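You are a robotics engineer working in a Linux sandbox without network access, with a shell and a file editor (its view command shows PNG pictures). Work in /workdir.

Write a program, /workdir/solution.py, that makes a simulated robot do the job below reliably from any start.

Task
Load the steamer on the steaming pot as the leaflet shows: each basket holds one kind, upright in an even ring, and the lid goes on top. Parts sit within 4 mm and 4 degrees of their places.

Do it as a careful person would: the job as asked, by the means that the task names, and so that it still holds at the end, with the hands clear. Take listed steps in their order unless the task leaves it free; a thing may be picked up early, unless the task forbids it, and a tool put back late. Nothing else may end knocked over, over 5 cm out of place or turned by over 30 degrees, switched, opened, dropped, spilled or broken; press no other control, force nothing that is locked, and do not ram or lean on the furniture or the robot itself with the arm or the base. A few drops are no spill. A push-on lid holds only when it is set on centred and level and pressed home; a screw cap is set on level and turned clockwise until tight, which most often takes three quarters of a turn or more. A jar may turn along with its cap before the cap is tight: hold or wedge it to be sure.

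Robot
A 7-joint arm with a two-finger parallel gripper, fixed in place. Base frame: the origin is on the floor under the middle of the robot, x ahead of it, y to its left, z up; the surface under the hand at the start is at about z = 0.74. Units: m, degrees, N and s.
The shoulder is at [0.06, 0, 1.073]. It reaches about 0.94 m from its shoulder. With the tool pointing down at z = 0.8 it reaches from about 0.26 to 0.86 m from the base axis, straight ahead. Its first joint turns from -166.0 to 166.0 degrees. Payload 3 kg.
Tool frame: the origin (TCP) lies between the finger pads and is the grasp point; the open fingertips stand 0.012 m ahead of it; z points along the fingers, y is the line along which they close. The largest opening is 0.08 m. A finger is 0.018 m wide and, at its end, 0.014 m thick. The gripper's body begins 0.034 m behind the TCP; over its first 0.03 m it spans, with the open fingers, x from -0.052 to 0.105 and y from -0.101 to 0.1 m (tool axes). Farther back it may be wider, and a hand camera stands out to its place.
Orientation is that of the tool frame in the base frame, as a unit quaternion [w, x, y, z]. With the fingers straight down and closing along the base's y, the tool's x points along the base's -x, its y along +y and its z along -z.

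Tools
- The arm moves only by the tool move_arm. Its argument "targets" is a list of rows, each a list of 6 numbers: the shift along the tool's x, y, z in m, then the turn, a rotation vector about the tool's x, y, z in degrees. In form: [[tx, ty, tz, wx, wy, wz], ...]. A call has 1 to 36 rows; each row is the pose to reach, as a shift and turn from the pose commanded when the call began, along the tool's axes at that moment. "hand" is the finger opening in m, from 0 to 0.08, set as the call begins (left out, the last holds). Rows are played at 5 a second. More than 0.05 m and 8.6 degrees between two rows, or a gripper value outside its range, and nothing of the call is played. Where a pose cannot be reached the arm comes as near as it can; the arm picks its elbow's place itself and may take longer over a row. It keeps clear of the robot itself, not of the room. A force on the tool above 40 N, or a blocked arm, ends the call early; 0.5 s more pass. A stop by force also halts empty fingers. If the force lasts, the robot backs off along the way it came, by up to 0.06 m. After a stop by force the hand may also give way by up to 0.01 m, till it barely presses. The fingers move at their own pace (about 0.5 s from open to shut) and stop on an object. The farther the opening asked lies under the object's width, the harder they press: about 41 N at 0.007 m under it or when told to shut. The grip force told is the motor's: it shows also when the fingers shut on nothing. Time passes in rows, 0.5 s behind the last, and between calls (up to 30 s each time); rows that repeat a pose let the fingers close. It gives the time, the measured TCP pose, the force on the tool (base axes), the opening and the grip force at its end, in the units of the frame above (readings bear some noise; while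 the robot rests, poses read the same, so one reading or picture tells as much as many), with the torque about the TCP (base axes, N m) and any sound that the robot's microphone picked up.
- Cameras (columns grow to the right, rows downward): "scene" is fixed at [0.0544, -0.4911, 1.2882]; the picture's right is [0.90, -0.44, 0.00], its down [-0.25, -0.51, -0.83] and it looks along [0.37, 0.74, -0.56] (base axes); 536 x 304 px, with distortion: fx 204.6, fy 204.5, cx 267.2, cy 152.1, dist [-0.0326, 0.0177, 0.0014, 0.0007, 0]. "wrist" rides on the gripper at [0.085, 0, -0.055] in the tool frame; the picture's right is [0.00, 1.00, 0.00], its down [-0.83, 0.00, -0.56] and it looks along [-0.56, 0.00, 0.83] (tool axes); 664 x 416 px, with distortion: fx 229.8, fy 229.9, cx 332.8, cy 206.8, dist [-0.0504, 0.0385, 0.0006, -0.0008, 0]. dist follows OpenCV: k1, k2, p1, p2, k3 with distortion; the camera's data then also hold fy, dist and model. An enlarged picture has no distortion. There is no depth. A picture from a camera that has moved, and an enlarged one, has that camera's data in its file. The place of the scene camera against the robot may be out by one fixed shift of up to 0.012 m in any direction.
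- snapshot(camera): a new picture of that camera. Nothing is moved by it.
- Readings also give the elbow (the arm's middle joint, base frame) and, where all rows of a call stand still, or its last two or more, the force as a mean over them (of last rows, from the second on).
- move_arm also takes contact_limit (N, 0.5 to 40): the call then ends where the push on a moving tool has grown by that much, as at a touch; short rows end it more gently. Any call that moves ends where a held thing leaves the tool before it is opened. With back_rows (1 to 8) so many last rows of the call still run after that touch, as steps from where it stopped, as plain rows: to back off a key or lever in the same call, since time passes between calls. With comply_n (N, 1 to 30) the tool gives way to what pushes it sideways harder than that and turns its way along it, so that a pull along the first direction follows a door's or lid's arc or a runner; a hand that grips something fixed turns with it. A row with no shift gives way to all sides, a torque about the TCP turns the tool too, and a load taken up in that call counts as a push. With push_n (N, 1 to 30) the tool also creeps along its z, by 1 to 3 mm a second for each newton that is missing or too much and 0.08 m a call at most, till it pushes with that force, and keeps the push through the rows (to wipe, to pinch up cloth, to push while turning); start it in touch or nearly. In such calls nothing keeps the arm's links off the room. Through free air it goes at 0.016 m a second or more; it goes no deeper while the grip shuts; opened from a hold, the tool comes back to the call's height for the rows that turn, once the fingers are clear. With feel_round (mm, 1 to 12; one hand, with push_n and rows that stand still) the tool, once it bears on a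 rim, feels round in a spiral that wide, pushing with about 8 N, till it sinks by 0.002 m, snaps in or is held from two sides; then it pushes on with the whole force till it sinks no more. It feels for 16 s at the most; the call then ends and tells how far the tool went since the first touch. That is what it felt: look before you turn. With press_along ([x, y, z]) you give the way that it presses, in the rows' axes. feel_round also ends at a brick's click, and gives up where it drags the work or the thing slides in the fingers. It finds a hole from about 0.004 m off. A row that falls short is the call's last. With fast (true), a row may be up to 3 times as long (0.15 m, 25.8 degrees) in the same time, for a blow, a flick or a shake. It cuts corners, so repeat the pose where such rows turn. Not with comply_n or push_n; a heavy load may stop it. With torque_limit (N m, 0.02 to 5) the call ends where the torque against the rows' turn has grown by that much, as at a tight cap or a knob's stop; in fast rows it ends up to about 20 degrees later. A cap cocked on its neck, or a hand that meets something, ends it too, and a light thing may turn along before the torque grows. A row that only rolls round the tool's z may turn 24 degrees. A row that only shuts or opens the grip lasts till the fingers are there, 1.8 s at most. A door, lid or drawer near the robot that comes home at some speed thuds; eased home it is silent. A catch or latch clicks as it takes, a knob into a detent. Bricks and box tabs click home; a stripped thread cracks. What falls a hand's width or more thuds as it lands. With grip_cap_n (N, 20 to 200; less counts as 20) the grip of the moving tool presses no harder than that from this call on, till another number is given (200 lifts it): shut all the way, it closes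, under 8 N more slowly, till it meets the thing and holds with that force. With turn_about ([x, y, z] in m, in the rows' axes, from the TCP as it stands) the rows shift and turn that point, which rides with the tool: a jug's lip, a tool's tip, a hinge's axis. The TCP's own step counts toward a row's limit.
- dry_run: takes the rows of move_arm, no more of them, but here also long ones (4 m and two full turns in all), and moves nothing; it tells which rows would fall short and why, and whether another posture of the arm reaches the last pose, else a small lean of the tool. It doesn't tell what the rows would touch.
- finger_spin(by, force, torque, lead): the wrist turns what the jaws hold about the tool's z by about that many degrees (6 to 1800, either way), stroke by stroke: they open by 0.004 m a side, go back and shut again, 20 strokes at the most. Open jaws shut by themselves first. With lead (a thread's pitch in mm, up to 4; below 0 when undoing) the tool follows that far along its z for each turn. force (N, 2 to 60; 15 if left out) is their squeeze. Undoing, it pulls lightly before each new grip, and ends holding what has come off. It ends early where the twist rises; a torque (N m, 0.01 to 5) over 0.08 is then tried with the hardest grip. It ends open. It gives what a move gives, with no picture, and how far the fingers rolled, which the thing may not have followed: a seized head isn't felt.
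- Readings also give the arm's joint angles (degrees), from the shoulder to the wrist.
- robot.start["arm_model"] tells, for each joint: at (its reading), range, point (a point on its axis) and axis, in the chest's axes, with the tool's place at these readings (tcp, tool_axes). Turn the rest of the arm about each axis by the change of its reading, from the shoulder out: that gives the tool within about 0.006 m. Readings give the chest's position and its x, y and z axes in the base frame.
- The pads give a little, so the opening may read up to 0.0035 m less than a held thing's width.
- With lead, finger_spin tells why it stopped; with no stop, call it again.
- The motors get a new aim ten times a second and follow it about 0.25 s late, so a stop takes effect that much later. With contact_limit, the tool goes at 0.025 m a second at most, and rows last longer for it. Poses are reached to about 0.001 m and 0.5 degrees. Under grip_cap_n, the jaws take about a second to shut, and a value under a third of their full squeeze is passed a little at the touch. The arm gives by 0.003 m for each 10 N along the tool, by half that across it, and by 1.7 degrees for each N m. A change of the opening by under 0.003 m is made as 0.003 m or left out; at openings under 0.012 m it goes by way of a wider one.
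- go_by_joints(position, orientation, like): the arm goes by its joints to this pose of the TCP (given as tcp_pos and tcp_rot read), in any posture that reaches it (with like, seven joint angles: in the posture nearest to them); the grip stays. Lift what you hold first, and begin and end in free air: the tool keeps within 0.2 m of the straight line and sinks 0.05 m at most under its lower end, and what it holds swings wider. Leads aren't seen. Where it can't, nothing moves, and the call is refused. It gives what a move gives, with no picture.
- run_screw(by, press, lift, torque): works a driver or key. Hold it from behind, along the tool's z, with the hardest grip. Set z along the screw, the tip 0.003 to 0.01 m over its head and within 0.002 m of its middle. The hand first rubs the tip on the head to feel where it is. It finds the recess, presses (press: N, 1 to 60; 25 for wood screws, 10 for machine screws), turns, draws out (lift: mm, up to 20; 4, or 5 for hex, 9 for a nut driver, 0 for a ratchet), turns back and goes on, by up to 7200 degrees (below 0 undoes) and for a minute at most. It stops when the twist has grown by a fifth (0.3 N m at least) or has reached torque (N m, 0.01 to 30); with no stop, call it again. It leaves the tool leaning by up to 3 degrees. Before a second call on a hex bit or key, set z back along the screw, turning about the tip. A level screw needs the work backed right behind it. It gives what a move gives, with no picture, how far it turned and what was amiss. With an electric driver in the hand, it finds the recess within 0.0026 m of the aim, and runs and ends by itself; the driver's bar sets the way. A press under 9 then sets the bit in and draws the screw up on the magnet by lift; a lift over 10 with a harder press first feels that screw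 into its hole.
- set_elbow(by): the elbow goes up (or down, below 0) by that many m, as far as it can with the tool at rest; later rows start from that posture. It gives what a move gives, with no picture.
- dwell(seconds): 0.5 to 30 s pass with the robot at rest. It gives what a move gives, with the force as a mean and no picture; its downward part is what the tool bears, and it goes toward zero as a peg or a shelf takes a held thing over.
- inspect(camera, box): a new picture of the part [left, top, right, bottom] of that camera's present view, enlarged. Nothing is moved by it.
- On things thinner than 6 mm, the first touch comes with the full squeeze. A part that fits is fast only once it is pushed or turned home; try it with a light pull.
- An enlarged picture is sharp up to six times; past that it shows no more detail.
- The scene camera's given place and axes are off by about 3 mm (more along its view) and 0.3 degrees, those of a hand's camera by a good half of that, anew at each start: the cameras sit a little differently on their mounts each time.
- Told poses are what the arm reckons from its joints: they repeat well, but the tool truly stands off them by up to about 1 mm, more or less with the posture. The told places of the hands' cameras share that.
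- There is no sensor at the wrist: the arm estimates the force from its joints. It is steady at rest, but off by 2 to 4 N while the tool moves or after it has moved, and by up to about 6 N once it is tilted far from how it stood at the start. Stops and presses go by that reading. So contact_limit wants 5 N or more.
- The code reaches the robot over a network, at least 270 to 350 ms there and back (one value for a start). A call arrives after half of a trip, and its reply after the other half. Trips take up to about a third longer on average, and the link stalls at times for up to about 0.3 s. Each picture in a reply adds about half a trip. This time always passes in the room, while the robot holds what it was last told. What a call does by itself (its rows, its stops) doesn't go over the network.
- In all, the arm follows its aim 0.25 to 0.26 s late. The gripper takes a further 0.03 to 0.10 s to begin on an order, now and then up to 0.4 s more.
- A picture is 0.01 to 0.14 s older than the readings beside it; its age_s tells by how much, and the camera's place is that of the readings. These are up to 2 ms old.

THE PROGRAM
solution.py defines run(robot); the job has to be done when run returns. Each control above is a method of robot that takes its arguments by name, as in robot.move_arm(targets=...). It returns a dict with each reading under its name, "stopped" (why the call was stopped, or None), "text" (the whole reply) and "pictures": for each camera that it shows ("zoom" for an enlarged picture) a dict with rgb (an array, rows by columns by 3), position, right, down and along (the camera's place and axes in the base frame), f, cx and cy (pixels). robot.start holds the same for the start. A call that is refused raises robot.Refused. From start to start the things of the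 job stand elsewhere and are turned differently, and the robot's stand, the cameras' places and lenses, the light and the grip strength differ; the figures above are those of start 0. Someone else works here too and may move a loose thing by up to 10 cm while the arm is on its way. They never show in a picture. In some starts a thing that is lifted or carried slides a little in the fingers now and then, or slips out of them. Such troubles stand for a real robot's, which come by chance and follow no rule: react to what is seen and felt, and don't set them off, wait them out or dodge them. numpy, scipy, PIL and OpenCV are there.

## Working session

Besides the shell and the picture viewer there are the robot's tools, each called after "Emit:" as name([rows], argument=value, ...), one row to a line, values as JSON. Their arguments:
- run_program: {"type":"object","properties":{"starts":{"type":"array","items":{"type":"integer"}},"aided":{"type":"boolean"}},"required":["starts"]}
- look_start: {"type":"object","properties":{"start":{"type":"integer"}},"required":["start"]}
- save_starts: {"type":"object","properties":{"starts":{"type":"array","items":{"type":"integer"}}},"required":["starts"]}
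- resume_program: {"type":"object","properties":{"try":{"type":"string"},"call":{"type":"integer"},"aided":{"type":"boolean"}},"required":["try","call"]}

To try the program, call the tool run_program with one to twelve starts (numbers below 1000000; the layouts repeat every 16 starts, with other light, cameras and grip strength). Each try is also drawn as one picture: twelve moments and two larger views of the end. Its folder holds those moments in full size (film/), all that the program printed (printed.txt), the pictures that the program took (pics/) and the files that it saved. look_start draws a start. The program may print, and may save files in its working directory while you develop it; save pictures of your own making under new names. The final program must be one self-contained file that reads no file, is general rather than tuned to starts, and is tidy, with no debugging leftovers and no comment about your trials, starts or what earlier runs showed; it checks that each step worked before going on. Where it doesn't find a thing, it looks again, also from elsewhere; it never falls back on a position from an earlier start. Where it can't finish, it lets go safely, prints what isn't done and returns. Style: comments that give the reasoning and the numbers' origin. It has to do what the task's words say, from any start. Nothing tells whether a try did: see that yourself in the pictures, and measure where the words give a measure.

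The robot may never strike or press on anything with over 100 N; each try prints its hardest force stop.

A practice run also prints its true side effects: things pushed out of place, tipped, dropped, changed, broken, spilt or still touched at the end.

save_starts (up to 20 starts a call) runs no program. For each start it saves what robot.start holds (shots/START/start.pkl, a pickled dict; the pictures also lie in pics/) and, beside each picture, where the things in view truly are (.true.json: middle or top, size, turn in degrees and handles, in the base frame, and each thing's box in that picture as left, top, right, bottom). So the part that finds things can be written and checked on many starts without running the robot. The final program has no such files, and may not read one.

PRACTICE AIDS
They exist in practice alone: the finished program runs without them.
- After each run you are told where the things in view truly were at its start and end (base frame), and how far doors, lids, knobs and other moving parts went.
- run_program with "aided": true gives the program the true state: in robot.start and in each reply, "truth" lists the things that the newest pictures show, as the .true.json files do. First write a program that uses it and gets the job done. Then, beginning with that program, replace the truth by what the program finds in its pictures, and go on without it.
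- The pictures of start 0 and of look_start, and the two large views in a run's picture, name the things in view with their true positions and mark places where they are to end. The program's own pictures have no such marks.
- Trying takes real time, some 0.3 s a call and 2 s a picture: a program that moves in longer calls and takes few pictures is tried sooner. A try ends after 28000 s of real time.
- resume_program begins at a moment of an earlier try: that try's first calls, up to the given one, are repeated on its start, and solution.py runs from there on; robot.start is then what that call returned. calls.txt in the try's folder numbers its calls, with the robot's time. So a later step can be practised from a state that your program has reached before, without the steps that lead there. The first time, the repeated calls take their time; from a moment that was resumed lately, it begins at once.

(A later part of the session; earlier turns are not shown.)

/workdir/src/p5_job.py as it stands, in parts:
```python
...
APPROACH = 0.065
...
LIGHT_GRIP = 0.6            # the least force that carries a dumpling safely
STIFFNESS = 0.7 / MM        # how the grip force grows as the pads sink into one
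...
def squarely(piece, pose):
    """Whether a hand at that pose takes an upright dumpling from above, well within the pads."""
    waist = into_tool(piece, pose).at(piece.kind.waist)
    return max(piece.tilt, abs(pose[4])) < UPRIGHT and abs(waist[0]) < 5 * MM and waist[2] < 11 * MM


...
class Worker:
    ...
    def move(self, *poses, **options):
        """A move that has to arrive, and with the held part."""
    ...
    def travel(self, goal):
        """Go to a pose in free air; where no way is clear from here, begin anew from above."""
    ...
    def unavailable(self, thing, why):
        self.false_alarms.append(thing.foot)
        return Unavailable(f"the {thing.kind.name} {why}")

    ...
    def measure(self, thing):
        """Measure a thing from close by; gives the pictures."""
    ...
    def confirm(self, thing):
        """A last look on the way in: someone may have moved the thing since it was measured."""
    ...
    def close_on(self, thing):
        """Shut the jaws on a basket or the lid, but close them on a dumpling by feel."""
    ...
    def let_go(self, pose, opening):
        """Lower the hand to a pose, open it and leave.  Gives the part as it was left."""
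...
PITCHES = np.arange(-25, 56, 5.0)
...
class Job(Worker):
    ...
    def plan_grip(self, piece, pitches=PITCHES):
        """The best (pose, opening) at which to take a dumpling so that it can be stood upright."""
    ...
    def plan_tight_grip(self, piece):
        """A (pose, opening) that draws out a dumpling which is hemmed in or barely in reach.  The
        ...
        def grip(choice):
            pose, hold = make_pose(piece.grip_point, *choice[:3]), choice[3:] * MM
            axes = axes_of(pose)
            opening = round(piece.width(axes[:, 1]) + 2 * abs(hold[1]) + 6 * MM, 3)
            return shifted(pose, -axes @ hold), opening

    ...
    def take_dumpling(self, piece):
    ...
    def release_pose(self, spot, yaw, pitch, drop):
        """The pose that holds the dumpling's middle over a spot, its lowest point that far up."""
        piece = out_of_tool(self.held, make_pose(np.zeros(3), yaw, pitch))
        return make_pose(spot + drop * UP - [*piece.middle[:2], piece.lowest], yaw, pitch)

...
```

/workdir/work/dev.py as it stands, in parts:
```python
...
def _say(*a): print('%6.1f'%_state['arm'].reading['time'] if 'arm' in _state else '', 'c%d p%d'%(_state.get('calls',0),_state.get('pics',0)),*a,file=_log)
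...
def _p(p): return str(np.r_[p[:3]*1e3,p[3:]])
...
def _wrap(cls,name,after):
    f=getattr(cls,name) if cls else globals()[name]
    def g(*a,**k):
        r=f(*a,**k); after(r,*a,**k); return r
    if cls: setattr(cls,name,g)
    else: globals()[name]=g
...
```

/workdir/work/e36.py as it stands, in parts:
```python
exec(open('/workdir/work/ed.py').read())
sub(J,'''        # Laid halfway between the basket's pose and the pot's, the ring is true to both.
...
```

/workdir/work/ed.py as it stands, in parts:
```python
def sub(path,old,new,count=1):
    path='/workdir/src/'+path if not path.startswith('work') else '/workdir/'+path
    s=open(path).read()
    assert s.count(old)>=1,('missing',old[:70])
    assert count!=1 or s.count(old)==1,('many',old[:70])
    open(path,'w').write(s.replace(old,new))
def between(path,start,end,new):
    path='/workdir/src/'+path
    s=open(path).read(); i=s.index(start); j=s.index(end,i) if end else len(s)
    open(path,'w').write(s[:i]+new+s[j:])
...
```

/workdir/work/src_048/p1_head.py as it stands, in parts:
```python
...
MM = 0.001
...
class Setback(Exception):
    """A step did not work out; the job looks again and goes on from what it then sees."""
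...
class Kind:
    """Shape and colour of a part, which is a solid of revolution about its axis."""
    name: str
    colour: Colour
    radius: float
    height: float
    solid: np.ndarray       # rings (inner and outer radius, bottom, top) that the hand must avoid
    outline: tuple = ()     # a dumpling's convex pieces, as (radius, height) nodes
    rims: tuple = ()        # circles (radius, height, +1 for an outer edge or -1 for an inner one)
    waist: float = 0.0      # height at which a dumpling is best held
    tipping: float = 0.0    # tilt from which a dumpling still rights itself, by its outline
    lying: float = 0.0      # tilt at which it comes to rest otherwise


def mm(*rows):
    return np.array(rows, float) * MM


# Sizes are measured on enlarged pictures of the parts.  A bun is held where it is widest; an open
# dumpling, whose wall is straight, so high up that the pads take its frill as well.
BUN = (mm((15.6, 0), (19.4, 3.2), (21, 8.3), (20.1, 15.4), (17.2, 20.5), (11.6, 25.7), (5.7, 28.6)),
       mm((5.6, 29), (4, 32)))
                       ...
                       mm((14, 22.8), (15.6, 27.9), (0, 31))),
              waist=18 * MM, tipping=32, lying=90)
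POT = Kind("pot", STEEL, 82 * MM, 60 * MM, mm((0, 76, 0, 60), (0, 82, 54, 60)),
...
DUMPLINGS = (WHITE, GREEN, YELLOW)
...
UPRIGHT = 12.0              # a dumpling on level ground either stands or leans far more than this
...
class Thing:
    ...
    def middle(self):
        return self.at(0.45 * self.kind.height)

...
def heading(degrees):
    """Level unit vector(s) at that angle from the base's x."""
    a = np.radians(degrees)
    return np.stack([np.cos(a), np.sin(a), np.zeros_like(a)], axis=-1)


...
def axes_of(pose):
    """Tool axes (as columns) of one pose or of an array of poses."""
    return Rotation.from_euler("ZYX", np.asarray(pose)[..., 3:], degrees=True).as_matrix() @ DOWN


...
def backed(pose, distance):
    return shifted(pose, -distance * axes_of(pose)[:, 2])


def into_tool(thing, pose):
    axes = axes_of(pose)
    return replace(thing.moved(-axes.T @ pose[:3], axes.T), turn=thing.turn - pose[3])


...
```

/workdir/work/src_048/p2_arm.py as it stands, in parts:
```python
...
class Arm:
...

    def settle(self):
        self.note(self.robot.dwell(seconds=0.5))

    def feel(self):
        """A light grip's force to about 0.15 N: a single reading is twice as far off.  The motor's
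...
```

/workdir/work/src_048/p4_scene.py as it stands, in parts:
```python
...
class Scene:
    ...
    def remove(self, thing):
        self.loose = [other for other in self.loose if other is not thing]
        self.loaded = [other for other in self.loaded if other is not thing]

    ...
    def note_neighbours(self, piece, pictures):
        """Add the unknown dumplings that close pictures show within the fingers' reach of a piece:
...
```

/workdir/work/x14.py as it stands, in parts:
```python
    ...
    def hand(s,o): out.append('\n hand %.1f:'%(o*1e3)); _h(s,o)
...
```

```bash
cd /workdir && sed -n 440,1000p src/p5_job.py
```

```text
            else:
                other, better = find_round(pictures, guess, slid, 10)
            if better > agreed + 0.15:
                found, agreed = other, better
        if agreed < CREDIBLE:
            raise Setback(f"the {guess.kind.name} does not show in the hand")
        if found.kind is BASKET:
            found.turn = slat_direction(pictures, found)[0]
        self.held = into_tool(found, pose)
        return found

    # -- gripping ------------------------------------------------------------------------------

    def close_on(self, thing):
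        """Shut the jaws on a basket or the lid, but close them on a dumpling by feel."""
        arm, kind = self.arm, thing.kind
        opening = arm.opening
        if kind in DUMPLINGS:
            # Food keeps a dent from 7 N on, and the jaws press with 20 N once they are held back
            # by 1 mm.  So each stroke ends only a little deeper than the last, till the grip just
            # carries.  A poor hold, or a kind that has slipped before, gets up to twice as much.
            doubts = self.slips[kind] + 2 * (not squarely(thing, arm.pose))
            needed = LIGHT_GRIP * min(1 + doubts / 4, 2)
            width, depth = thing.width(axes_of(arm.pose)[:, 1]), 0.7 * MM
            while depth < 7 * MM:
                arm.hand(width - depth + 4 * MM)        # the jaws make no stroke under 3 mm
                arm.hand(width - depth)
                lacking = needed - arm.feel()
                if lacking < 0:
                    return
                depth += max((lacking + 0.1) / STIFFNESS, 0.4 * MM)
        else:
            arm.hand(0.0)
            arm.settle()
            if arm.squeeze > LIGHT_GRIP:
                return
        arm.hand(opening)
        raise Setback(f"the fingers missed the {kind.name}")

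    def take(self, thing, grip, opening):
        """Come in along the fingers, looking again on the way, close on the thing and lift it."""
        arm = self.arm
        arm.hand(opening)
        self.travel(backed(grip, APPROACH))
        self.confirm(thing)
        self.move(grip, step=0.01, contact_limit=10)
        self.confirm(thing)
        self.close_on(thing)
        self.held, self.source = into_tool(thing, arm.pose), arm.pose
        if thing.kind in DUMPLINGS:     # closing centres it between the pads
            self.held.foot[1] -= self.held.middle[1]
        self.scene.remove(thing)
        self.move(backed(arm.pose, APPROACH), step=0.015)

    def let_go(self, pose, opening):
        """Lower the hand to a pose, open it and leave.  Gives the part as it was left."""
        self.move(backed(pose, 0.012), step=0.01, contact_limit=10)
        # A touch in the last stretch is the part meeting what it is to stand on.
        self.arm.follow([pose], step=0.004, contact_limit=8)
        thing, self.held = out_of_tool(self.held, self.arm.pose), None
        self.arm.hand(opening)
        self.move(backed(self.arm.pose, APPROACH), step=0.015)
        return thing


# ---------------------------------------------------------------------------------------------
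# The job
# ---------------------------------------------------------------------------------------------

# With its fingers at the table, the hand can pitch from -25 (camera down) to 45 degrees, and a
# few millimetres higher up to 55.
PITCHES = np.arange(-25, 56, 5.0)
WALL_GRIP = (75.7 * MM, 41 * MM)    # middle of a basket's wall, 15 mm under its rim
KNOB_GRIP = 49 * MM                 # the fingertips stay 3 mm over the lid's dome
# Of the 4 mm and 4 degrees allowed, 1.5 are kept for the error of measuring.  A tighter limit
# would do harm: gripping a basket anew swivels it, and it drags those under it along.
SEAT_SLACK, TURN_SLACK = 2.5 * MM, 2.5
RING_SLACK = 2.3 * MM               # half of the basket's own error comes on top


def misplacement(piece, places):
    """How far a dumpling is from each place.  A degree of tilt counts as a mm, and heights are
    measured to 3 mm."""
    off = piece.foot - places
    return (np.linalg.norm(off[:, :2], axis=1) + np.maximum(np.abs(off[:, 2]) - 3 * MM, 0)
            + piece.tilt * MM)


def awkwardness(piece):
    """What speaks against letting a dumpling, given in tool axes, go at each of PITCHES.  Within
    its tipping angle it rights itself; beyond that it is best laid on its side."""
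    kind = piece.kind
    upward = axes_of(PITCHES[:, None] * [0, 0, 0, 0, 1, 0])[:, 2]
    tilts = np.degrees(np.arccos(np.clip(upward @ piece.axis, -1, 1)))
    return np.abs(PITCHES) / 40 + np.where(tilts < kind.tipping, 7 * (tilts / kind.tipping) ** 2,
                                           15 + np.abs(tilts - kind.lying) / 12)


class Job(Worker):
    """The leaflet's steps."""

    # -- dumplings -----------------------------------------------------------------------------

    def plan_grip(self, piece, pitches=PITCHES):
        """The best (pose, opening) at which to take a dumpling so that it can be stood upright."""
        options = []
        for yaw, pitch in itertools.product(yaws_at(piece.foot, bearing(piece.axis), 10), pitches):
            pose = make_pose(piece.grip_point, yaw, pitch)
            side = axes_of(pose)[:, 1]
            # Pads that do not meet it square hold it poorly; that serves only to get it clear.
            skew = abs(side @ piece.axis)
            cost = self.turning(yaw) + 4 * skew + 10 * (skew >= SQUARE) + abs(pitch) / 40
            if piece.tilt < UPRIGHT:
                cost += abs(pitch) / 12 + 1.5 * (abs(pitch) > 10)
            else:
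                cost += awkwardness(into_tool(piece, pose)).min()
            # The pads reach 12 mm past the TCP; the waist best lies about halfway there.
            options += [(cost + 0.4 * i + 0.8 * j, backed(pose, back), piece.width(side) + spare)
                        for i, back in enumerate(mm(5, 7, 9)) for j, spare in enumerate(mm(14, 6))]
        return self.cheapest(options, lambda pose, opening: self.tightness(
            pose, hand_points(opening), piece, least=0.0 if piece in self.scene.loaded else 3 * MM))

    def plan_tight_grip(self, piece):
        """A (pose, opening) that draws out a dumpling which is hemmed in or barely in reach.  The
        hand may lean any way, take it with the corners of the pads (9 mm to the side, 12 mm ahead),
        and open so wide that one finger sweeps it in from beside the middle."""
        def grip(choice):
            pose, hold = make_pose(piece.grip_point, *choice[:3]), choice[3:] * MM
            axes = axes_of(pose)
            opening = round(piece.width(axes[:, 1]) + 2 * abs(hold[1]) + 6 * MM, 3)
            return shifted(pose, -axes @ hold), opening

        def drawback(choice):
            """In mm of room: 6 are enough, and a poorer hold is worth a fraction of one."""
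            pose, opening = grip(choice)
            room = min(self.room(way_in(pose), hand_points(opening), piece), 6 * MM,
                       WRIST_REACH[1] + 3 * MM - stretch(pose), 0.083 - opening)
            if room < 0 or not self.arm_fits(pose):
                room = min(room, 0) - 10 * MM
            return (np.linalg.norm((choice[3:] - [0, 0, 6]) * [0.2, 0.04, 0.2])
                    + 4 * abs(axes_of(pose)[:, 1] @ piece.axis) - room / MM)

        options = []
        yaws = azimuth(piece.foot) + np.linspace(*YAW_RANGE, 5)
        for sector in zip(yaws, yaws[1:]):
            bounds = [sector, (-35, 60), (-20, 20), (-11, 11), (-20, 20), (3, 15)]
            best = differential_evolution(drawback, bounds, maxiter=50, popsize=8, seed=0,
                                          polish=False)
            options.append((best.fun, *grip(best.x)))
        return self.cheapest(options, lambda pose, opening: self.tightness(
            pose, hand_points(opening), piece, least=1.5 * MM))

    def take_dumpling(self, piece):
        pictures = self.measure(piece)
        if piece in self.scene.loose:
            self.scene.note_neighbours(piece, pictures)
        plan = self.plan_grip(piece) or self.plan_tight_grip(piece)
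        if not plan:
            raise self.unavailable(piece, "leaves the hand no room")
        self.take(piece, *plan)

    def release_pose(self, spot, yaw, pitch, drop):
        """The pose that holds the dumpling's middle over a spot, its lowest point that far up."""
        piece = out_of_tool(self.held, make_pose(np.zeros(3), yaw, pitch))
        return make_pose(spot + drop * UP - [*piece.middle[:2], piece.lowest], yaw, pitch)

    def set_aside(self):
        """Put the held dumpling on a free spot, as nearly upright as the hand can turn it."""
        opening = self.arm.opening + 16 * MM
        points, costs, options = hand_points(opening), awkwardness(self.held), []
        best_pitches = np.argsort(costs)[:7]
        for spot, against in self.scene.free_spots(self.arm.pose[:3]):
            for yaw, k in itertools.product(yaws_at(spot, azimuth(spot), 30), best_pitches):
                pose = self.release_pose(spot, yaw, PITCHES[k], 0.0)
                options += [(costs[k] + against + self.turning(yaw) + drop / (4 * MM),
                             shifted(pose, drop * UP), spot) for drop in mm(1.5, 4, 7, 10)]

        def trouble(pose, spot):
            piece, cost = out_of_tool(self.held, pose), self.tightness(pose, points)
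            if piece.tilt < piece.kind.tipping or cost == np.inf:
                return cost
            # To stand it up from there, the hand will have to lean right over toward its top.
            return cost + min([10] + [
                self.tightness(make_pose(spot + 0.02 * UP, yaw, pitch), points)
                for turn, pitch in ((180, -25), (0, 45))
                for yaw in yaws_at(spot, bearing(piece.axis) + turn)])

        plan = self.cheapest(options, trouble)
        if not plan:
            raise Setback(f"there is no free spot for a {self.held.kind.name}")
        self.travel(backed(plan[0], APPROACH))
        piece = self.let_go(plan[0], opening)
        self.scene.loose.append(piece)
        return piece

    def set_in_basket(self, place):
        """Stand the held dumpling on its place, with the fingers along the ring."""
        kind = self.held.kind
        opening = 2 * kind.radius + 4 * MM
        pitch = min(PITCHES, key=lambda pitch: out_of_tool(self.held, make_pose(UP, 0, pitch)).tilt)
        outward = bearing(place - self.scene.stack[-1].foot)
        options = [(self.turning(yaw), self.release_pose(place, yaw, pitch, 1 * MM))
                   for yaw in yaws_at(place, outward, 10)]
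        points = hand_points(opening)
        plan = self.cheapest(options, partial(self.tightness, points=points, least=0.0,
                                              plenty=6 * MM))
        if not plan:
            return False
        self.travel(backed(plan[0], APPROACH))
        self.confirm(self.scene.stack[-1])
        if self.look_at_held().tilt > UPRIGHT:
            return False
        pose = self.release_pose(place, *plan[0][3:5], 1 * MM)
        self.scene.loaded.append(self.let_go(pose, opening))
        return True

    def bring(self, piece, place):
        """Bring a dumpling to its place; one that cannot be gripped from above, upright, is first
        stood on a free spot and gripped anew."""
        for _ in range(5):
            self.take_dumpling(piece)
            if squarely(piece, self.source) and self.set_in_basket(place):
                return
            piece = self.set_aside()
        raise Setback(f"a {piece.kind.name} will not stand up")

    def candidates(self, kind, count=None):
        """The likeliest loose parts of a kind, no more of them than there can be."""
        return self.likeliest(thing for thing in self.scene.loose if thing.kind is kind)[:count]

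    def supply(self, kind):
        """The dumplings of a kind on the table, then any that fell into a spare basket."""
        yield from self.candidates(kind)
        for basket in self.candidates(BASKET, len(LAYERS) + 1 - len(self.scene.stack)):
            fallen = dumplings_in(basket, kind, self.measure(basket))
            self.scene.loose += fallen
            yield from fallen

    def fetch(self, kind, place):
        """Bring the first dumpling of a kind that the hand can get at to a place."""
        for piece in self.supply(kind):
            with contextlib.suppress(Unavailable):
                return self.bring(piece, place)
        raise Setback(f"no {kind.name} is to be had")

    def clear_round_pot(self):
        """Move away the dumplings that the hand could not get at beside the growing steamer."""
        scene, built = self.scene, self.scene.stack
        pot = built[0]
        for baskets, (kind, count) in list(enumerate(LAYERS, 1))[len(built) - 1:]:
            for piece in self.candidates(kind, count):
                scene.stack = [pot] + [Thing(BASKET, pot.at(POT.height + i * BASKET.height), UP)
                                       for i in range(baskets)]
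                hemmed = apart(piece.foot, pot.foot) < 0.15 or (
                    apart(piece.foot, pot.foot) < 0.32 and not self.plan_grip(piece, [0.0]))
                scene.stack = built
                if hemmed:
                    self.take_dumpling(piece)
                    self.set_aside()

    def look_into_basket(self, kind, count):
        """Measure the top basket's dumplings; gives its places, and how far each is from each."""
        scene, pot, basket = self.scene, self.scene.stack[0], self.scene.stack[-1]
        pictures = self.measure(basket)
        # Laid halfway between the basket's pose and the pot's, the ring is true to both.  They
        # differ by no more than the foot ring's play of 2 mm, unless the pot has been nudged.
        middle = basket.at(BASKET_FLOOR) + np.clip((pot.foot - basket.foot) / 2, -MM, MM) * (1 - UP)
        places = middle + RING_RADIUS * heading(
            (basket.turn + pot.turn) / 2 + (np.arange(count) + 0.5) * 360 / count)
        scene.loaded = dumplings_in(basket, kind, pictures)
        doubtful = [piece for piece in scene.loaded if self.fit_lying(pictures, piece) < 0.5
                    or misplacement(piece, places).min() > RING_SLACK]
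        for piece in doubtful:
            if self.fit_lying(self.two_views(piece), piece) <= CREDIBLE:
                scene.remove(piece)
        errors = [misplacement(piece, places) for piece in scene.loaded]
        return places, np.reshape(errors, (-1, count))

    def fill(self, kind, count):
        """Load the top basket, looking after each dumpling whether all stand on their places."""
        scene, corrections = self.scene, 0
        for _ in range(count + 6):
            places, errors = self.look_into_basket(kind, count)
            pairs = sorted(zip(*linear_sum_assignment(errors)), key=lambda pair: -errors[pair])
            # A ring that keeps needing help is given a little more slack.
            if pairs and errors[pairs[0]] > RING_SLACK * (1 if corrections < 2 else 1.3):
                corrections += 1
                self.bring(scene.loaded[pairs[0][0]], places[pairs[0][1]])
            elif len(pairs) == count:
                return
            else:
                self.fetch(kind, places[min(set(range(count)) - {place for _, place in pairs})])
        raise Setback(f"the ring of {kind.name}s is not even")

    # -- baskets and lid -----------------------------------------------------------------------

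    def seat(self, kind):
        """Where the next part belongs: on the pot's axis, as far as the part under it lets it."""
        pot, top = self.scene.stack[0], self.scene.stack[-1]
        foot = top.at(top.kind.height - FOOT_DEPTH)
        foot[:2] += np.clip(pot.foot[:2] - foot[:2], -0.8 * MM, 0.8 * MM)
        return Thing(kind, foot, UP, pot.turn)

    def seating_pose(self, part, pose, seat, turn):
        """The pose of the tool after the motion that turns the part by that much about the
        vertical, levels it and puts it on its seat."""
        rotation = (Rotation.from_rotvec(turn * UP, degrees=True)
                    * Rotation.from_rotvec(np.cross(part.axis, UP))).as_matrix()
        return pose_from(seat.foot + rotation @ (pose[:3] - part.foot), rotation @ axes_of(pose),
                         pose[3] + turn)

    def move_onto(self, part, seat):
        """Carry a basket by its wall, or the lid by its knob, and set it on its seat."""
        basket = part.kind is BASKET
        opening = 0.03 if basket else 0.05
        points, options = hand_points(opening), []
        lean = Rotation.from_rotvec(np.cross(UP, part.axis)).as_matrix()
        # A basket's slats suit at every half turn; the lid has no turn of its own.
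        turn, period = (seat.turn - part.turn, 180) if basket else (0.0, 30)
        for yaw, side in itertools.product(yaws_at(part.foot, 0, 10), (-1, 1) if basket else (0,)):
            axes = lean @ axes_of(make_pose(UP, yaw))
            grip = pose_from(part.at(WALL_GRIP[1] if basket else KNOB_GRIP)
                             + side * WALL_GRIP[0] * axes[:, 1], axes, yaw)
            for end in yaws_at(seat.foot, yaw + turn, period):
                options.append((self.turning(yaw) + abs(end - yaw) / 200, grip,
                                self.seating_pose(part, grip, seat, end - yaw)))
        plan = self.cheapest(options, lambda *poses: sum(
            self.tightness(pose, points, part, plenty=0.025) for pose in poses))
        if not plan:
            raise Setback(f"the hand has no room at the {part.kind.name}")
        self.take(part, plan[0], opening)
        hover = backed(plan[1], HOVER)
        # With the part held 2 cm aside, the camera sees past it to the rim that it is to sit on.
        self.travel(shifted(hover, -0.02 * axes_of(hover)[:, 0]))
        self.confirm(self.scene.stack[-1])
        self.move(hover)
        part = self.look_at_held()
        turn = wrap(seat.turn - part.turn, 180) if basket else 0.0
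        pose = self.seating_pose(part, self.arm.pose, seat, turn)
        self.move(shifted(pose, 0.02 * UP))
        part = self.let_go(pose, opening)
        self.scene.loose.append(part)
        return part

    def add_to_stack(self, kind):
        """Set the next basket or the lid on the steamer, again if need be, till it sits true."""
        scene = self.scene
        seat = self.seat(kind)
        left = len(LAYERS) + 1 - len(scene.stack) if kind is BASKET else 1
        spare = self.candidates(kind, left)
        # If one is missing from the table, it was left on the steamer when something went wrong.
        if len(spare) < left:
            spare = [self.seek(seat.moved(FOOT_DEPTH / 2 * UP), leeway(70, 70, 6), 5)]
            scene.loose += spare
        else:
            self.clear_round_pot()
        part = min(spare, key=lambda thing: apart(thing.foot, seat.foot))
        for _ in range(5):
            pictures = self.measure(part)
            if kind is BASKET:
                part.turn = slat_direction(pictures, part)[0]
            skew = wrap(part.turn - seat.turn, 180) if kind is BASKET else 0.0
            if (apart(part.foot, seat.foot) < SEAT_SLACK and abs(skew) < TURN_SLACK
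                    and abs(part.foot[2] - seat.foot[2]) < 2.5 * MM and part.tilt < LEVEL):
                part.turn = seat.turn + skew
                scene.remove(part)
                scene.stack.append(part)
                scene.loaded = []
                return
            part = self.move_onto(part, seat)
        raise Setback(f"the {kind.name} will not sit true")

    # -- the whole -----------------------------------------------------------------------------

    def free_hand(self):
        """Draw back and put down what the hand holds: on a free spot, or else where it was."""
        arm = self.arm
        arm.follow([within_reach(backed(arm.pose, HOVER))], step=0.015)
        small = self.held and self.held.kind in DUMPLINGS
        if small:
            with contextlib.suppress(Setback):
                self.set_aside()
        if self.held:
            self.travel(backed(self.source, APPROACH))
            self.let_go(self.source, arm.opening + (8 if small else 25) * MM)

    def steps(self):
        for number, (kind, count) in enumerate(LAYERS, 1):
            yield f"basket {number}", partial(self.add_to_stack, BASKET)
            yield f"the ring of {count} {kind.name}s", partial(self.fill, kind, count)
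        yield "the lid", partial(self.add_to_stack, LID)


def run(robot):
    job = Job(robot)
    steps = list(job.steps())
    setbacks, surveyed = 0, False
    while steps and setbacks < 16:
        try:
            if not surveyed:
                if setbacks:
                    job.free_hand()
                job.survey()
                surveyed = True
            steps[0][1]()
            steps.pop(0)
        except (Setback, robot.Refused) as why:
            print(f"At {steps[0][0]}: {why}; looking again.")
            setbacks, surveyed = setbacks + 1, False
    if steps:
        with contextlib.suppress(Setback, robot.Refused):
            job.free_hand()
        print("Not done: " + ", ".join(name for name, _ in steps) + ".")
    else:
        print("The steamer is loaded.")
```

```bash
cd /workdir && cat work/x18.py && cat work/dev.py && cat work/mk.sh && cat work/ed.py && ls runs | tail -30
```

```text
def run(robot):
    out=open('log.txt','w',buffering=1); rng=np.random.default_rng(1)
    job=Job(robot); job.survey(); arm=job.arm
    def rd(): r=arm.reading; return '%.1f %.1f'%(r['finger_gap']*1e3,r['grip_force'])
    for piece in job.candidates(YELLOW,5):
        try:
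            job.measure(piece)
            plan=piece.tilt<3 and job.plan_grip(piece,[0.0])
            if not plan: continue
            poses=[plan[0]]
            for d in (90,-90):
                p=plan[0]+[0,0,0,d,0,0]
                if YAW_RANGE[0]<p[3]-azimuth(p)<YAW_RANGE[1] and job.tightness(p,hand_points(plan[1]),piece)<np.inf: poses.append(p); break
            for j,pose in enumerate(poses):
                arm.hand(plan[1]); job.travel(backed(pose,APPROACH)); job.move(pose,step=0.01,contact_limit=10)
                print('#',j,(piece.foot*1e3).round(),'yaw %.0f'%pose[3],file=out)
                for k in range(14):
                    asked=max(30.3-.5*k,28.9); wide=asked+4
                    arm.hand(wide*MM); g=arm.opening*1e3; asked=g-round(g-asked)
                    if asked<28.5: asked+=1
                    L=['%.2f'%wide,'%.1f'%g,'%.2f'%asked]; t=arm.reading['time']
                    arm.hand(asked*MM); L+=['%.1f'%(arm.reading['time']-t),rd()]
                    for i in range(3): arm.settle(); L.append(rd())
                    print(*L,0,file=out)
                job.camera.zoom(piece)
                arm.hand(plan[1]); job.move(backed(arm.pose,APPROACH),step=0.015)
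        except Setback as why: print('# skip',why,file=out)


# ---- development log ----
import time as _time, pickle as _pickle, traceback as _tb
_log=open('dev.txt','w',buffering=1); _T0=_time.time(); _state={}
np.set_printoptions(precision=1,suppress=True,linewidth=200)
def _say(*a): print('%6.1f'%_state['arm'].reading['time'] if 'arm' in _state else '', 'c%d p%d'%(_state.get('calls',0),_state.get('pics',0)),*a,file=_log)
def _t(t): return '%s %s tilt %.1f turn %.1f'%(t.kind.name[:6],t.foot*1e3,t.tilt,t.turn)
def _p(p): return str(np.r_[p[:3]*1e3,p[3:]])
def _truth(t):
    T=[x for x in _state.get('truth') or [] if x['name'].split()[-1]==t.kind.name.split()[-1] and (t.kind not in DUMPLINGS or t.kind.name.split()[0] in x['name'])]
    if not T: return ''
    c=t.at(t.kind.height/2); x=min(T,key=lambda x:np.linalg.norm(c-x['centre']))
    return ' | err %s true tilt %s yaw %s'%((c-x['centre'])*1e3,x['tilt'],x['yaw']) if np.linalg.norm(c-x['centre'])<.05 else ''
def _wrap(cls,name,after):
    f=getattr(cls,name) if cls else globals()[name]
    def g(*a,**k):
        r=f(*a,**k); after(r,*a,**k); return r
    if cls: setattr(cls,name,g)
    else: globals()[name]=g
_wrap(Worker,'measure',lambda r,s,t,**k:_say('measure',_t(t),'ag %.2f'%_state['ag'],_truth(t)))
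_wrap(Worker,'fit_lying',lambda r,s,p,t:r<.55 and _say(' fit_lying ag %.2f'%r,_t(t)))
_wrap(Scene,'note_neighbours',lambda r,s,p,P:[_say(' NEIGHBOUR',_t(t),_truth(t)) for t in s.loose if t.score==0 and apart(t.foot,p.foot)<.09])
_wrap(Worker,'confirm',lambda r,s,t:_say(' confirm',t.kind.name[:6]+('+held' if s.held else ''),'ag %.2f'%_state['ag']))
_wrap(None,'agreement',lambda r,*a:_state.update(ag=r))
_wrap(Worker,'look_at_held',lambda r,s:_say(' held: mid',s.held.middle*1e3,'axis',s.held.axis*57.3,_t(r),'ag %.2f'%_state['ag'],'F',s.arm.reading['grip_force'],_truth(r)))
_wrap(Worker,'take',lambda r,s,t,g,o:_say(' took',_p(g),'open %.0f gap %.1f F %.1f'%(o*1e3,s.arm.opening*1e3,s.arm.reading['grip_force']),'Fs',_state.pop('Fs',''),'mid',s.held.middle*1e3,'J',s.arm.reading['joint angles']))
_wrap(Arm,'feel',lambda r,s:_state.update(Fs=_state.get('Fs','')+'%.1f/%.2f '%(s.opening*1e3,r)))
_wrap(Worker,'let_go',lambda r,s,p,o:_say(' let go',_p(p),_t(r),_truth(r)))
_wrap(Worker,'survey',lambda r,s:_say('SURVEY h %.1f mount'%(s.scene.height*1e3),s.camera.mount*1e3,_t(s.scene.stack[0]),_truth(s.scene.stack[0]),'\n   '+' '.join('%s(%.0f,%.0f)%.2f'%(t.kind.name[0],*t.foot[:2]*1e3,t.score) for t in s.scene.loose),(s.scene.clutter.gaps==0).sum()))
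def _ring(r,s,kind,n):
    b=s.scene.stack[-1]; n=dict(LAYERS)[kind]; P=b.at(BASKET_FLOOR)+RING_RADIUS*heading(b.turn+(np.arange(n)+.5)*360/n)
    _say('RING',' '.join('%s t%.0f'%((t.foot-min(P,key=lambda p:apart(p,t.foot)))*1e3,t.tilt) for t in s.scene.loaded))
_wrap(Job,'look_into_basket',_ring)
_wrap(Job,'add_to_stack',lambda r,s,k:_say('STACKED',(s.scene.stack[-1].foot-s.scene.stack[0].foot)*1e3,'turn %.1f'%(s.scene.stack[-1].turn-s.scene.stack[0].turn)))
def _tail(t): return repr('|'.join(l for l in t.split('\n')[8:] if not l.startswith(('joints allow','chest','elbow','joint angles')))[:300])
def _fol(r,s,poses,**k):
    if r: _say('STOP',r,'goal',_p(poses[-1]),'at',_p(s.pose),s.reading['joint angles'],s.reading['force'],_tail(s.reading['text']))
_wrap(Arm,'follow',_fol)
def _sb(r,s,*a):
    _say('SETBACK',*a,'ag %.2f'%_state.get('ag',0)); _state['sb']=_state.get('sb',0)+(type(s) is Setback)
    if _state['sb']>_state.get('maxsb',8): raise RuntimeError('too many setbacks')
_wrap(Setback,'__init__',_sb)
_wrap(Arm,'__init__',lambda r,s,robot:_state.update(arm=s))
class _Robot:
    def __init__(s,r): s.r=r; s.start=r.start; s.Refused=r.Refused
    def __getattr__(s,n):
        def g(**k):
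            if _state.get('calls',0)>2600: raise RuntimeError('too many calls')
            r=getattr(s.r,n)(**k); _state['calls']=_state.get('calls',0)+1; _state['pics']=_state.get('pics',0)+(n in('snapshot','inspect'))
            if r.get('stopped') and not ('left the tool' in r['stopped'] and 1<r['grip_force']<4): _say('stopped',r['stopped'][:60],'F',r['grip_force'],'gap',r['finger_gap'])
            if r.get('truth'): _state['truth']=r['truth']
            if 'sound' in r['text'].lower() or 'heard' in r['text'].lower(): _say('SOUND',repr(r['text'][-200:]))
            return r
        return g
_run=run
def run(robot):
    try: _run(_Robot(robot))
    except Exception: _say(_tb.format_exc()); print(_tb.format_exc()[-600:])
    print('real %.0f'%(_time.time()-_T0))
def _true_ring(r,s,kind,n):
    T=_state.get('truth') or []; pot=[x for x in T if 'pot' in x['name']]
    b=s.scene.stack[-1]; p=s.scene.stack[0]; c=np.array(pot[0]['centre']) if pot else p.foot; turn=p.turn+wrap(pot[0]['yaw']-p.turn,180) if pot else p.turn
    P=c+RING_RADIUS*heading(turn+(np.arange(n)+.5)*360/n)
    D=[x for x in T if kind.name.split()[0] in x['name'] and apart(x['centre'],c)<.07]
    _say('TRUERING',kind.name[0],len(D),'pot' if pot else 'own',' '.join('%.1f/t%d'%(1e3*min(apart(q,x['centre']) for q in P),x['tilt']) for x in D))
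_wrap(Job,'fill',_true_ring)
cd /workdir; if [ "$1" = final ]; then cat src/p*.py > solution.py; else cat src/p*.py work/dev.py > solution.py; fi; python3 -m py_compile solution.py && wc -l solution.py; rm -rf __pycache__
def sub(path,old,new,count=1):
    path='/workdir/src/'+path if not path.startswith('work') else '/workdir/'+path
    s=open(path).read()
    assert s.count(old)>=1,('missing',old[:70])
    assert count!=1 or s.count(old)==1,('many',old[:70])
    open(path,'w').write(s.replace(old,new))
def between(path,start,end,new):
    path='/workdir/src/'+path
    s=open(path).read(); i=s.index(start); j=s.index(end,i) if end else len(s)
    open(path,'w').write(s[:i]+new+s[j:])
H,A,S,C,J='p1_head.py','p2_arm.py','p3_see.py','p4_scene.py','p5_job.py'
048_start102
048_start91
048_start92
048_start93
048_start94
048_start95
048_start96
048_start97
048_start98
048_start99
049_start95
050_start95
051_start101
051_start51
051_start53
051_start95
052_start101
052_start51
052_start53
052_start55
052_start91
052_start95
053_start53
053_start55
054_start101
054_start51
054_start55
054_start60
054_start91
054_start95
```

```bash
cd /workdir && for d in runs/054_*; do echo == $d; head -c 3500 $d/printed.txt; done | head -120
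```

```text
== runs/054_start101
== runs/054_start51
== runs/054_start55
== runs/054_start60
== runs/054_start91
== runs/054_start95
```

```bash
cd /workdir && for s in 51 95; do echo == $s; awk '/^#/{print;next}{printf "%s>%s|%s/%s  ", $2,$3,$(NF-2),$(NF-1); if(++n%14==0)print ""}' runs/054_start$s/log.txt; done; grep -i -n "force\|gap" runs/054_start51/calls.txt | head -3
```

```text
== 51
# 0 [687. 323. 750.] yaw 66
34.4>30.40|30.4/0.1  33.6>29.60|30.0/0.1  33.2>29.20|29.2/0.1  33.2>29.20|29.2/0.1  33.2>29.20|29.2/0.1  33.2>29.20|29.2/0.1  33.2>29.20|29.2/0.0  33.2>29.20|29.2/0.1  33.2>29.20|29.2/0.1  33.2>29.20|29.2/0.1  33.2>29.20|29.2/0.1  33.2>29.20|29.2/0.1  33.2>29.20|29.2/0.0  33.2>29.20|29.2/0.0  
# 1 [687. 323. 750.] yaw 156
34.0>30.00|30.0/0.3  34.0>30.00|30.0/0.0  33.2>29.20|29.4/1.1  33.4>29.40|29.4/0.6  32.3>29.30|29.4/0.8  32.5>28.50|27.5/3.4  32.5>28.50|27.5/3.9  32.5>28.50|27.3/3.9  33.4>29.40|29.8/2.5  33.0>29.00|27.5/2.5  32.5>28.50|27.3/3.2  33.2>29.20|27.5/3.5  32.5>28.50|27.3/4.1  33.4>29.40|27.7/3.5  
# 0 [703. 260. 750.] yaw 61
34.7>30.70|30.9/0.3  33.8>29.80|29.8/0.2  32.8>28.80|29.0/0.0  33.0>29.00|29.0/0.1  33.0>29.00|29.0/0.0  33.0>29.00|29.0/0.1  33.0>29.00|29.0/0.0  33.0>29.00|29.0/0.0  33.0>29.00|29.0/0.0  33.0>29.00|29.0/0.1  33.0>29.00|29.0/0.1  33.0>29.00|29.0/0.1  33.0>29.00|29.0/0.1  33.0>29.00|29.0/0.0  
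# 1 [703. 260. 750.] yaw 151
33.8>30.80|30.9/0.1  33.8>29.80|28.1/1.8  33.2>29.20|27.7/2.0  32.8>28.80|27.9/2.1  33.0>29.00|27.9/2.2  33.0>29.00|27.9/2.4  33.0>29.00|27.7/1.9  32.8>28.80|27.9/2.1  33.0>29.00|27.9/2.1  33.0>29.00|27.9/1.7  33.0>29.00|27.9/1.8  33.0>29.00|27.7/3.1  32.8>28.80|27.5/2.7  32.5>28.50|27.5/2.9  
# 0 [700. 439. 740.] yaw 62
34.4>30.40|30.4/0.0  33.6>29.60|29.6/0.7  33.6>29.60|29.2/0.1  33.2>29.20|29.2/0.0  33.2>29.20|29.2/0.0  33.2>29.20|29.2/0.1  33.2>29.20|29.2/0.1  33.2>29.20|29.2/0.0  33.2>29.20|29.2/0.0  33.2>29.20|29.2/0.0  33.2>29.20|29.2/0.0  33.2>29.20|29.2/0.1  33.2>29.20|29.2/0.1  33.2>29.20|29.2/0.1  
# 0 [470. 122. 740.] yaw -31
34.2>30.20|30.0/0.4  34.0>30.00|30.0/0.5  33.2>29.20|29.4/0.1  33.4>29.40|29.4/0.1  33.4>29.40|29.4/0.4  33.4>29.40|29.4/0.1  33.4>29.40|29.4/0.1  32.3>29.30|29.4/0.0  32.3>29.30|29.4/0.0  32.3>29.30|29.4/0.1  32.3>29.30|29.4/0.1  32.3>29.30|29.4/0.2  32.3>29.30|29.4/0.1  32.3>29.30|29.4/0.0  
# 1 [470. 122. 740.] yaw 59
34.4>30.40|30.4/0.2  33.6>29.60|28.3/1.6  33.4>29.40|27.9/2.4  33.0>29.00|28.3/1.8  33.4>29.40|27.9/2.6  33.0>29.00|27.7/2.6  32.8>28.80|27.9/2.6  33.0>29.00|27.7/2.3  32.8>28.80|28.1/2.2  33.2>29.20|28.1/1.8  33.2>29.20|27.9/1.9  33.0>29.00|28.1/2.3  33.2>29.20|27.9/2.4  33.0>29.00|28.1/1.9  
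# 0 [631.  28. 740.] yaw -27
34.0>30.00|30.2/0.0  33.4>29.40|29.4/0.0  33.4>29.40|29.4/0.0  33.4>29.40|29.4/0.0  33.4>29.40|29.4/0.0  33.4>29.40|29.4/0.0  33.4>29.40|29.4/0.1  33.4>29.40|29.4/0.0  33.4>29.40|29.4/0.1  33.4>29.40|29.4/0.2  33.4>29.40|29.4/0.0  33.4>29.40|29.4/0.1  33.4>29.40|29.4/0.1  33.4>29.40|29.4/0.0  
# 1 [631.  28. 740.] yaw 63
34.2>30.20|30.4/0.4  33.4>29.40|29.8/0.1  32.8>28.80|28.8/0.1  32.8>28.80|28.8/0.1  32.8>28.80|28.8/0.0  32.8>28.80|28.8/0.0  32.8>28.80|28.8/0.1  32.8>28.80|28.8/0.1  32.8>28.80|28.8/0.1  32.8>28.80|28.8/0.0  32.8>28.80|28.8/0.1  32.8>28.80|28.8/0.0  32.8>28.80|28.8/0.0  32.8>28.80|28.8/0.1  
== 95
# 0 [785. 264. 749.] yaw 11
34.2>30.20|30.0/1.0  34.2>30.20|30.0/0.1  33.4>29.40|29.3/0.9  32.3>29.30|29.6/0.6  32.7>28.70|28.9/0.3  32.7>28.70|28.9/0.5  32.7>28.70|28.9/0.8  33.1>29.10|29.3/0.1  33.1>29.10|29.3/0.5  33.1>29.10|29.3/0.2  33.4>29.40|29.3/0.4  33.4>29.40|29.3/0.4  32.3>29.30|29.6/0.0  32.7>28.70|28.9/0.6  
# 1 [785. 264. 749.] yaw 101
34.6>30.60|30.8/0.0  33.8>29.80|29.6/0.1  33.8>29.80|30.0/0.1  32.7>28.70|28.9/0.9  33.1>29.10|29.3/1.0  33.1>29.10|29.3/0.8  33.4>29.40|29.3/0.1  32.3>29.30|29.6/0.2  32.7>28.70|28.9/0.8  32.7>28.70|28.9/0.9  33.1>29.10|29.3/0.4  33.1>29.10|29.3/0.5  33.4>29.40|29.3/0.8  32.3>29.30|29.6/0.3  
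# 0 [679. 162. 749.] yaw 159
34.6>30.60|30.8/0.2  33.4>29.40|29.3/0.1  33.1>29.10|29.3/0.0  33.1>29.10|29.3/0.0  33.1>29.10|29.3/0.1  33.1>29.10|29.3/0.1  33.1>29.10|29.3/0.0  33.1>29.10|29.3/0.0  33.1>29.10|29.3/0.2  33.1>29.10|29.3/0.0  33.1>29.10|29.3/0.0  33.1>29.10|29.3/0.0  33.1>29.10|29.3/0.0  33.1>29.10|29.3/0.1  
# 1 [679. 162. 749.] yaw 69
34.2>30.20|30.0/0.0  34.2>30.20|30.0/0.2  33.1>29.10|29.3/0.7  33.4>29.40|29.6/0.4  32.7>28.70|28.9/1.0  32.7>28.70|28.9/0.7  33.1>29.10|29.3/0.6  33.1>29.10|29.3/0.5  33.4>29.40|29.3/1.0  32.3>29.30|29.6/0.4  32.7>28.70|28.9/1.1  32.7>28.70|28.9/0.5  33.1>29.10|29.3/0.9  33.1>29.10|29.3/1.0  
# 0 [655. 211. 749.] yaw -26
34.6>30.60|30.4/0.0  33.4>29.40|29.6/0.1  33.4>29.40|29.6/0.2  32.7>28.70|28.9/0.9  33.1>29.10|28.9/0.7  33.1>29.10|29.3/0.5  33.1>29.10|29.3/0.4  33.4>29.40|29.6/0.6  32.7>28.70|28.9/0.7  32.7>28.70|28.9/1.2  33.1>29.10|29.3/0.2  33.1>29.10|29.3/0.5  33.1>29.10|29.3/0.4  33.4>29.40|29.3/0.4  
# 1 [655. 211. 749.] yaw 64
34.6>30.60|30.4/0.1  33.4>29.40|29.6/0.1  33.4>29.40|29.6/0.7  32.7>28.70|28.9/0.5  33.1>29.10|29.3/1.0  33.1>29.10|29.3/0.2  33.1>29.10|29.3/0.5  33.4>29.40|29.6/0.9  32.7>28.70|28.9/1.2  32.7>28.70|28.9/0.7  33.1>29.10|29.3/1.2  33.1>29.10|29.3/0.5  33.4>29.40|29.6/0.1  32.7>28.70|28.9/1.6  
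# 0 [515. 166. 740.] yaw -31
34.6>30.60|30.8/0.4  33.8>29.80|30.0/0.4  33.1>29.10|29.3/0.8  33.1>29.10|29.3/1.0  33.4>29.40|29.6/0.7  32.7>28.70|28.9/1.1  32.7>28.70|28.9/0.9  33.1>29.10|29.3/0.1  33.1>29.10|29.3/0.1  33.1>29.10|29.6/1.7  32.7>28.70|28.9/1.5  33.1>29.10|29.3/1.2  32.7>28.70|28.9/1.1  33.1>29.10|28.9/0.6  
# 1 [515. 166. 740.] yaw 59
33.8>30.80|31.2/0.0  33.8>29.80|30.0/0.1  33.1>29.10|29.3/0.6  33.1>29.10|29.3/0.6  33.4>29.40|29.6/0.7  32.7>28.70|28.9/1.5  32.7>28.70|28.9/0.9  33.1>29.10|29.3/0.7  33.1>29.10|29.3/0.6  33.4>29.40|29.6/0.7  32.7>28.70|28.9/1.0  32.7>28.70|28.9/0.8  33.1>29.10|29.3/0.5  33.1>29.10|29.3/1.0  
```

```bash
cd /workdir && cat > work/e60.py <<'EOF'
exec(open('/workdir/work/ed.py').read())
sub(H,'''    lying: float = 0.0      # tilt at which it comes to rest otherwise
''','''    lying: float = 0.0      # tilt at which it comes to rest otherwise
    narrowest: float = 0.0  # the jaws stay this far apart on it, whatever they feel
''')
sub(H,'''# dumpling, whose wall is straight, so high up that the pads take its frill as well.
''','''# dumpling, whose wall is straight, so high up that the pads take its frill as well.  That wall
# gives way easily, and a dent of a tenth of its width spoils it: the jaws stay 0.6 mm short of it.
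''')
sub(H,"waist=18 * MM, tipping=32, lying=90)","waist=18 * MM, tipping=32, lying=90, narrowest=28.5 * MM)")
sub(A,'''    def settle(self):
''','''    def stroke(self, opening, least):
        """Close the jaws to about that opening, but not under the least.  They move by whole
        millimetres from where they stand, and by no fewer than 3, so they open a little first."""
        self.hand(opening + 4 * MM)
        steps = min(round((self.opening - opening) / MM), (self.opening - least) // MM)
        self.hand(self.opening - steps * MM)

    def settle(self):
''')
between(J,'    def close_on(self, thing):','    def let_go(self','''    def pinch(self, piece, misses):
        """Close the jaws on a dumpling by feel; gives whether the grip carries.

        Food keeps a dent from 7 N on, and the jaws press with 20 N once they are held back by
        1 mm.  So each stroke ends only a little deeper than the last, till the grip just carries.
        """
        arm, kind = self.arm, piece.kind
        width = piece.width(axes_of(arm.pose)[:, 1])
        # Each miss on this dumpling takes a little off the margins of its dent and of the grip.
        least = max(width - 7 * MM, kind.narrowest - 0.1 * MM * misses)
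        enough = LIGHT_GRIP - 0.04 * misses
        # While the jaws may go deeper, a poor hold or a kind that has slipped before gets more.
        doubts = self.slips[kind] + 2 * (not squarely(piece, arm.pose))
        wanted, opening = enough * min(1 + doubts / 4, 2), width - 0.7 * MM
        while opening > least + 0.4 * MM:
            arm.stroke(opening, least)
            lacking = wanted - arm.feel()
            if lacking < 0:
                return True
            opening -= max((lacking + 0.1) / STIFFNESS, 0.4 * MM)
        for _ in range(5):      # the jaws come to rest a little differently each time
            arm.stroke(least + 0.4 * MM, least)
            if arm.feel() > enough:
                return True
        return False

    def clamp(self):
        """Shut the jaws on a basket or the lid; gives whether it is between them."""
        self.arm.hand(0.0)
        self.arm.settle()
        return self.arm.squeeze > LIGHT_GRIP

    def take(self, thing, grip, opening, misses=0):
        """Come in along the fingers, looking again on the way, close on the thing and lift it.
        Gives whether the fingers got hold of it; if not, they leave open."""
        arm = self.arm
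        arm.hand(opening)
        self.travel(backed(grip, APPROACH))
        self.confirm(thing)
        self.move(grip, step=0.01, contact_limit=10)
        self.confirm(thing)
        if self.pinch(thing, misses) if thing.kind in DUMPLINGS else self.clamp():
            self.held, self.source = into_tool(thing, arm.pose), arm.pose
            if thing.kind in DUMPLINGS:     # closing centres it between the pads
                self.held.foot[1] -= self.held.middle[1]
            self.scene.remove(thing)
        else:
            arm.hand(opening)
        self.move(backed(arm.pose, APPROACH), step=0.015)
        return self.held is not None

''')
sub(J,'''    def plan_grip(self, piece, pitches=PITCHES):
        """The best (pose, opening) at which to take a dumpling so that it can be stood upright."""
''','''    def plan_grip(self, piece, pitches=PITCHES, missed=()):
        """The best (pose, opening) at which to take a dumpling so that it can be stood upright,
        well away from the yaws at which the fingers have missed it."""
''')
sub(J,'''            if piece.tilt < UPRIGHT:
                cost += abs(pitch) / 12''','''            cost += sum(4 * (heading(yaw) @ heading(other)) ** 4 for other in missed)
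            if piece.tilt < UPRIGHT:
                cost += abs(pitch) / 12''')
between(J,'    def take_dumpling(self, piece):','    def release_pose(','''    def take_dumpling(self, piece):
        """Take a dumpling.  One that gives way to the pads without bearing on them has lost width
        in that direction only, so it is tried from another side."""
        missed = []
        while len(missed) < 5:
            pictures = self.measure(piece)
            if piece in self.scene.loose:
                self.scene.note_neighbours(piece, pictures)
            plan = self.plan_grip(piece, missed=missed) or self.plan_tight_grip(piece)
            if not plan:
                raise self.unavailable(piece, "leaves the hand no room")
            if self.take(piece, *plan, len(missed)):
                return
            missed.append(plan[0][3])
        raise self.unavailable(piece, "gives the fingers no hold")

''')
sub(J,'''        self.take(part, plan[0], opening)
''','''        if not self.take(part, plan[0], opening):
            raise Setback(f"the fingers missed the {part.kind.name}")
''')
sub('work/dev.py',"_wrap(Worker,'take',lambda r,s,t,g,o:_say(' took',_p(g),'open %.0f gap %.1f F %.1f'%(o*1e3,s.arm.opening*1e3,s.arm.reading['grip_force']),'Fs',_state.pop('Fs',''),'mid',s.held.middle*1e3,'J',s.arm.reading['joint angles']))",
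"_wrap(Worker,'take',lambda r,s,t,g,o,m=0:_say(' took' if r else ' MISS',t.kind.name[:6],m,_p(g),'open %.0f gap %.1f F %.1f'%(o*1e3,s.arm.opening*1e3,s.arm.reading['grip_force']),'Fs',_state.pop('Fs',''),'mid',r and s.held.middle*1e3,'J',s.arm.reading['joint angles']))")
EOF
python3 work/e60.py && grep -n "def note_neighbours" -A28 src/p4_scene.py && sh work/mk.sh && awk 'length>100{print FILENAME": "FNR}' src/*.py
```

```text
337:    def note_neighbours(self, piece, pictures):
338-        """Add the unknown dumplings that close pictures show within the fingers' reach of a piece:
339-        someone may have put one there since the survey."""
340-        things = [self.leaflet, self.handles(), *self.stack, *self.loose]
341-        known = [thing.hull(6 * MM) for thing in things if thing.distance(piece.middle) < 0.1]
342-        within = ((np.linalg.norm(NEARBY, axis=-1) < 0.07)
343-                  * on_map(inside(self.table, TABLE_EDGE), piece.middle + NEARBY))
344-        views = []
345-        for picture in pictures:
346-            seen = picture.without(known).sample(piece.middle + NEARBY)
347-            shade = picture.colours[..., 0] + SLATE_SHADE * (SLATE.likeness(picture.colours) > 0.5)
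348-            views.append(seen + [TABLE_SHADE - np.nanmedian(shade), 0, 0])
349-        for kind in DUMPLINGS:
350-            like = np.max([likeness_on_table(kind, seen) for seen in views], axis=0)
351-            filled = within * mean_over(like, disc(kind.radius))
352-            self.loose += [Thing(kind, np.r_[piece.middle[:2], piece.lowest] + NEARBY[cell], UP,
353-                                 score=0) for cell, _ in peaks(filled, 0.4, 0.04)]
354-
355-    def share_seen(self, eye, thing):
356-        """How much of a dumpling's outline no other thing hides from an eye."""
357-        facing = replace(thing, foot=thing.middle, axis=unit(eye - thing.middle))
358-        outline = facing.circle(0.8 * thing.kind.radius, 0, 10)[0][:, None]
359-        rays = outline + unit(eye - outline) * np.arange(0.005, 0.1, 0.004)[:, None]
360-        return (self.room(rays, without=thing) > 0).all(axis=1).mean()
361-
362-    def free_spots(self, start):
363-        """Level places in easy reach where a dumpling has room all round, with what speaks against
364-        each: little room, and a long way from the start."""
365-        points = MAP + self.height * UP
2268 solution.py
```

```bash
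cd /workdir && python3 - <<'EOF'
import glob,re
rows=[]
for f in glob.glob('runs/05[1-4]_*/log.txt'):
    prev=None
    for l in open(f):
        if l.startswith('#'): prev=None; continue
        p=l.split()
        try:
            w,g=float(p[0]),float(p[1]); last=float(p[-3])
        except Exception: prev=None; continue
        if prev is not None and 25<w<45 and 25<g<45 and w-prev<3: rows.append((round(w-prev,1),round(g-prev,1)))
        prev=last
from collections import Counter
print(sorted(Counter(rows).items())[:60])
EOF
head -5 runs/054_start51/calls.txt; grep -n "hand" runs/048_start95/calls.txt | head -12
```

```text
[((1.6, 0.0), 2), ((1.7, 0.0), 1), ((2.0, 3.0), 2), ((2.2, 2.6), 1), ((2.2, 2.8), 2), ((2.2, 3.0), 1), ((2.3, 2.8), 1), ((2.3, 2.9), 1), ((2.3, 3.0), 3), ((2.3, 3.1), 1), ((2.4, 2.9), 1), ((2.5, 2.9), 1), ((2.5, 3.0), 2), ((2.5, 3.1), 1), ((2.6, 2.6), 1), ((2.6, 2.9), 6), ((2.6, 3.0), 1), ((2.6, 3.1), 2), ((2.7, 2.6), 1), ((2.7, 2.8), 1), ((2.7, 2.9), 3), ((2.7, 3.0), 5), ((2.7, 3.1), 5), ((2.8, 2.8), 1), ((2.8, 2.9), 2), ((2.8, 3.0), 3), ((2.8, 3.1), 5), ((2.9, 2.7), 1), ((2.9, 2.9), 10), ((2.9, 3.0), 7), ((2.9, 3.1), 2), ((3.0, 2.6), 2), ((3.0, 2.9), 8), ((3.0, 3.0), 12), ((3.0, 3.2), 3)]
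1 1.6 s move_arm
2 3.2 s move_arm
3 6.9 s go_by_joints
4 7.3 s snapshot
5 9.6 s go_by_joints
```

```bash
cd /workdir && cat > work/e61.py <<'EOF'
exec(open('/workdir/work/ed.py').read())
sub(J,"opening -= max((lacking + 0.1) / STIFFNESS, 0.4 * MM)","opening -= np.clip((lacking + 0.1) / STIFFNESS, 0.4 * MM, 1 * MM)")
EOF
python3 work/e61.py && sh work/mk.sh
```

```text
2268 solution.py
```

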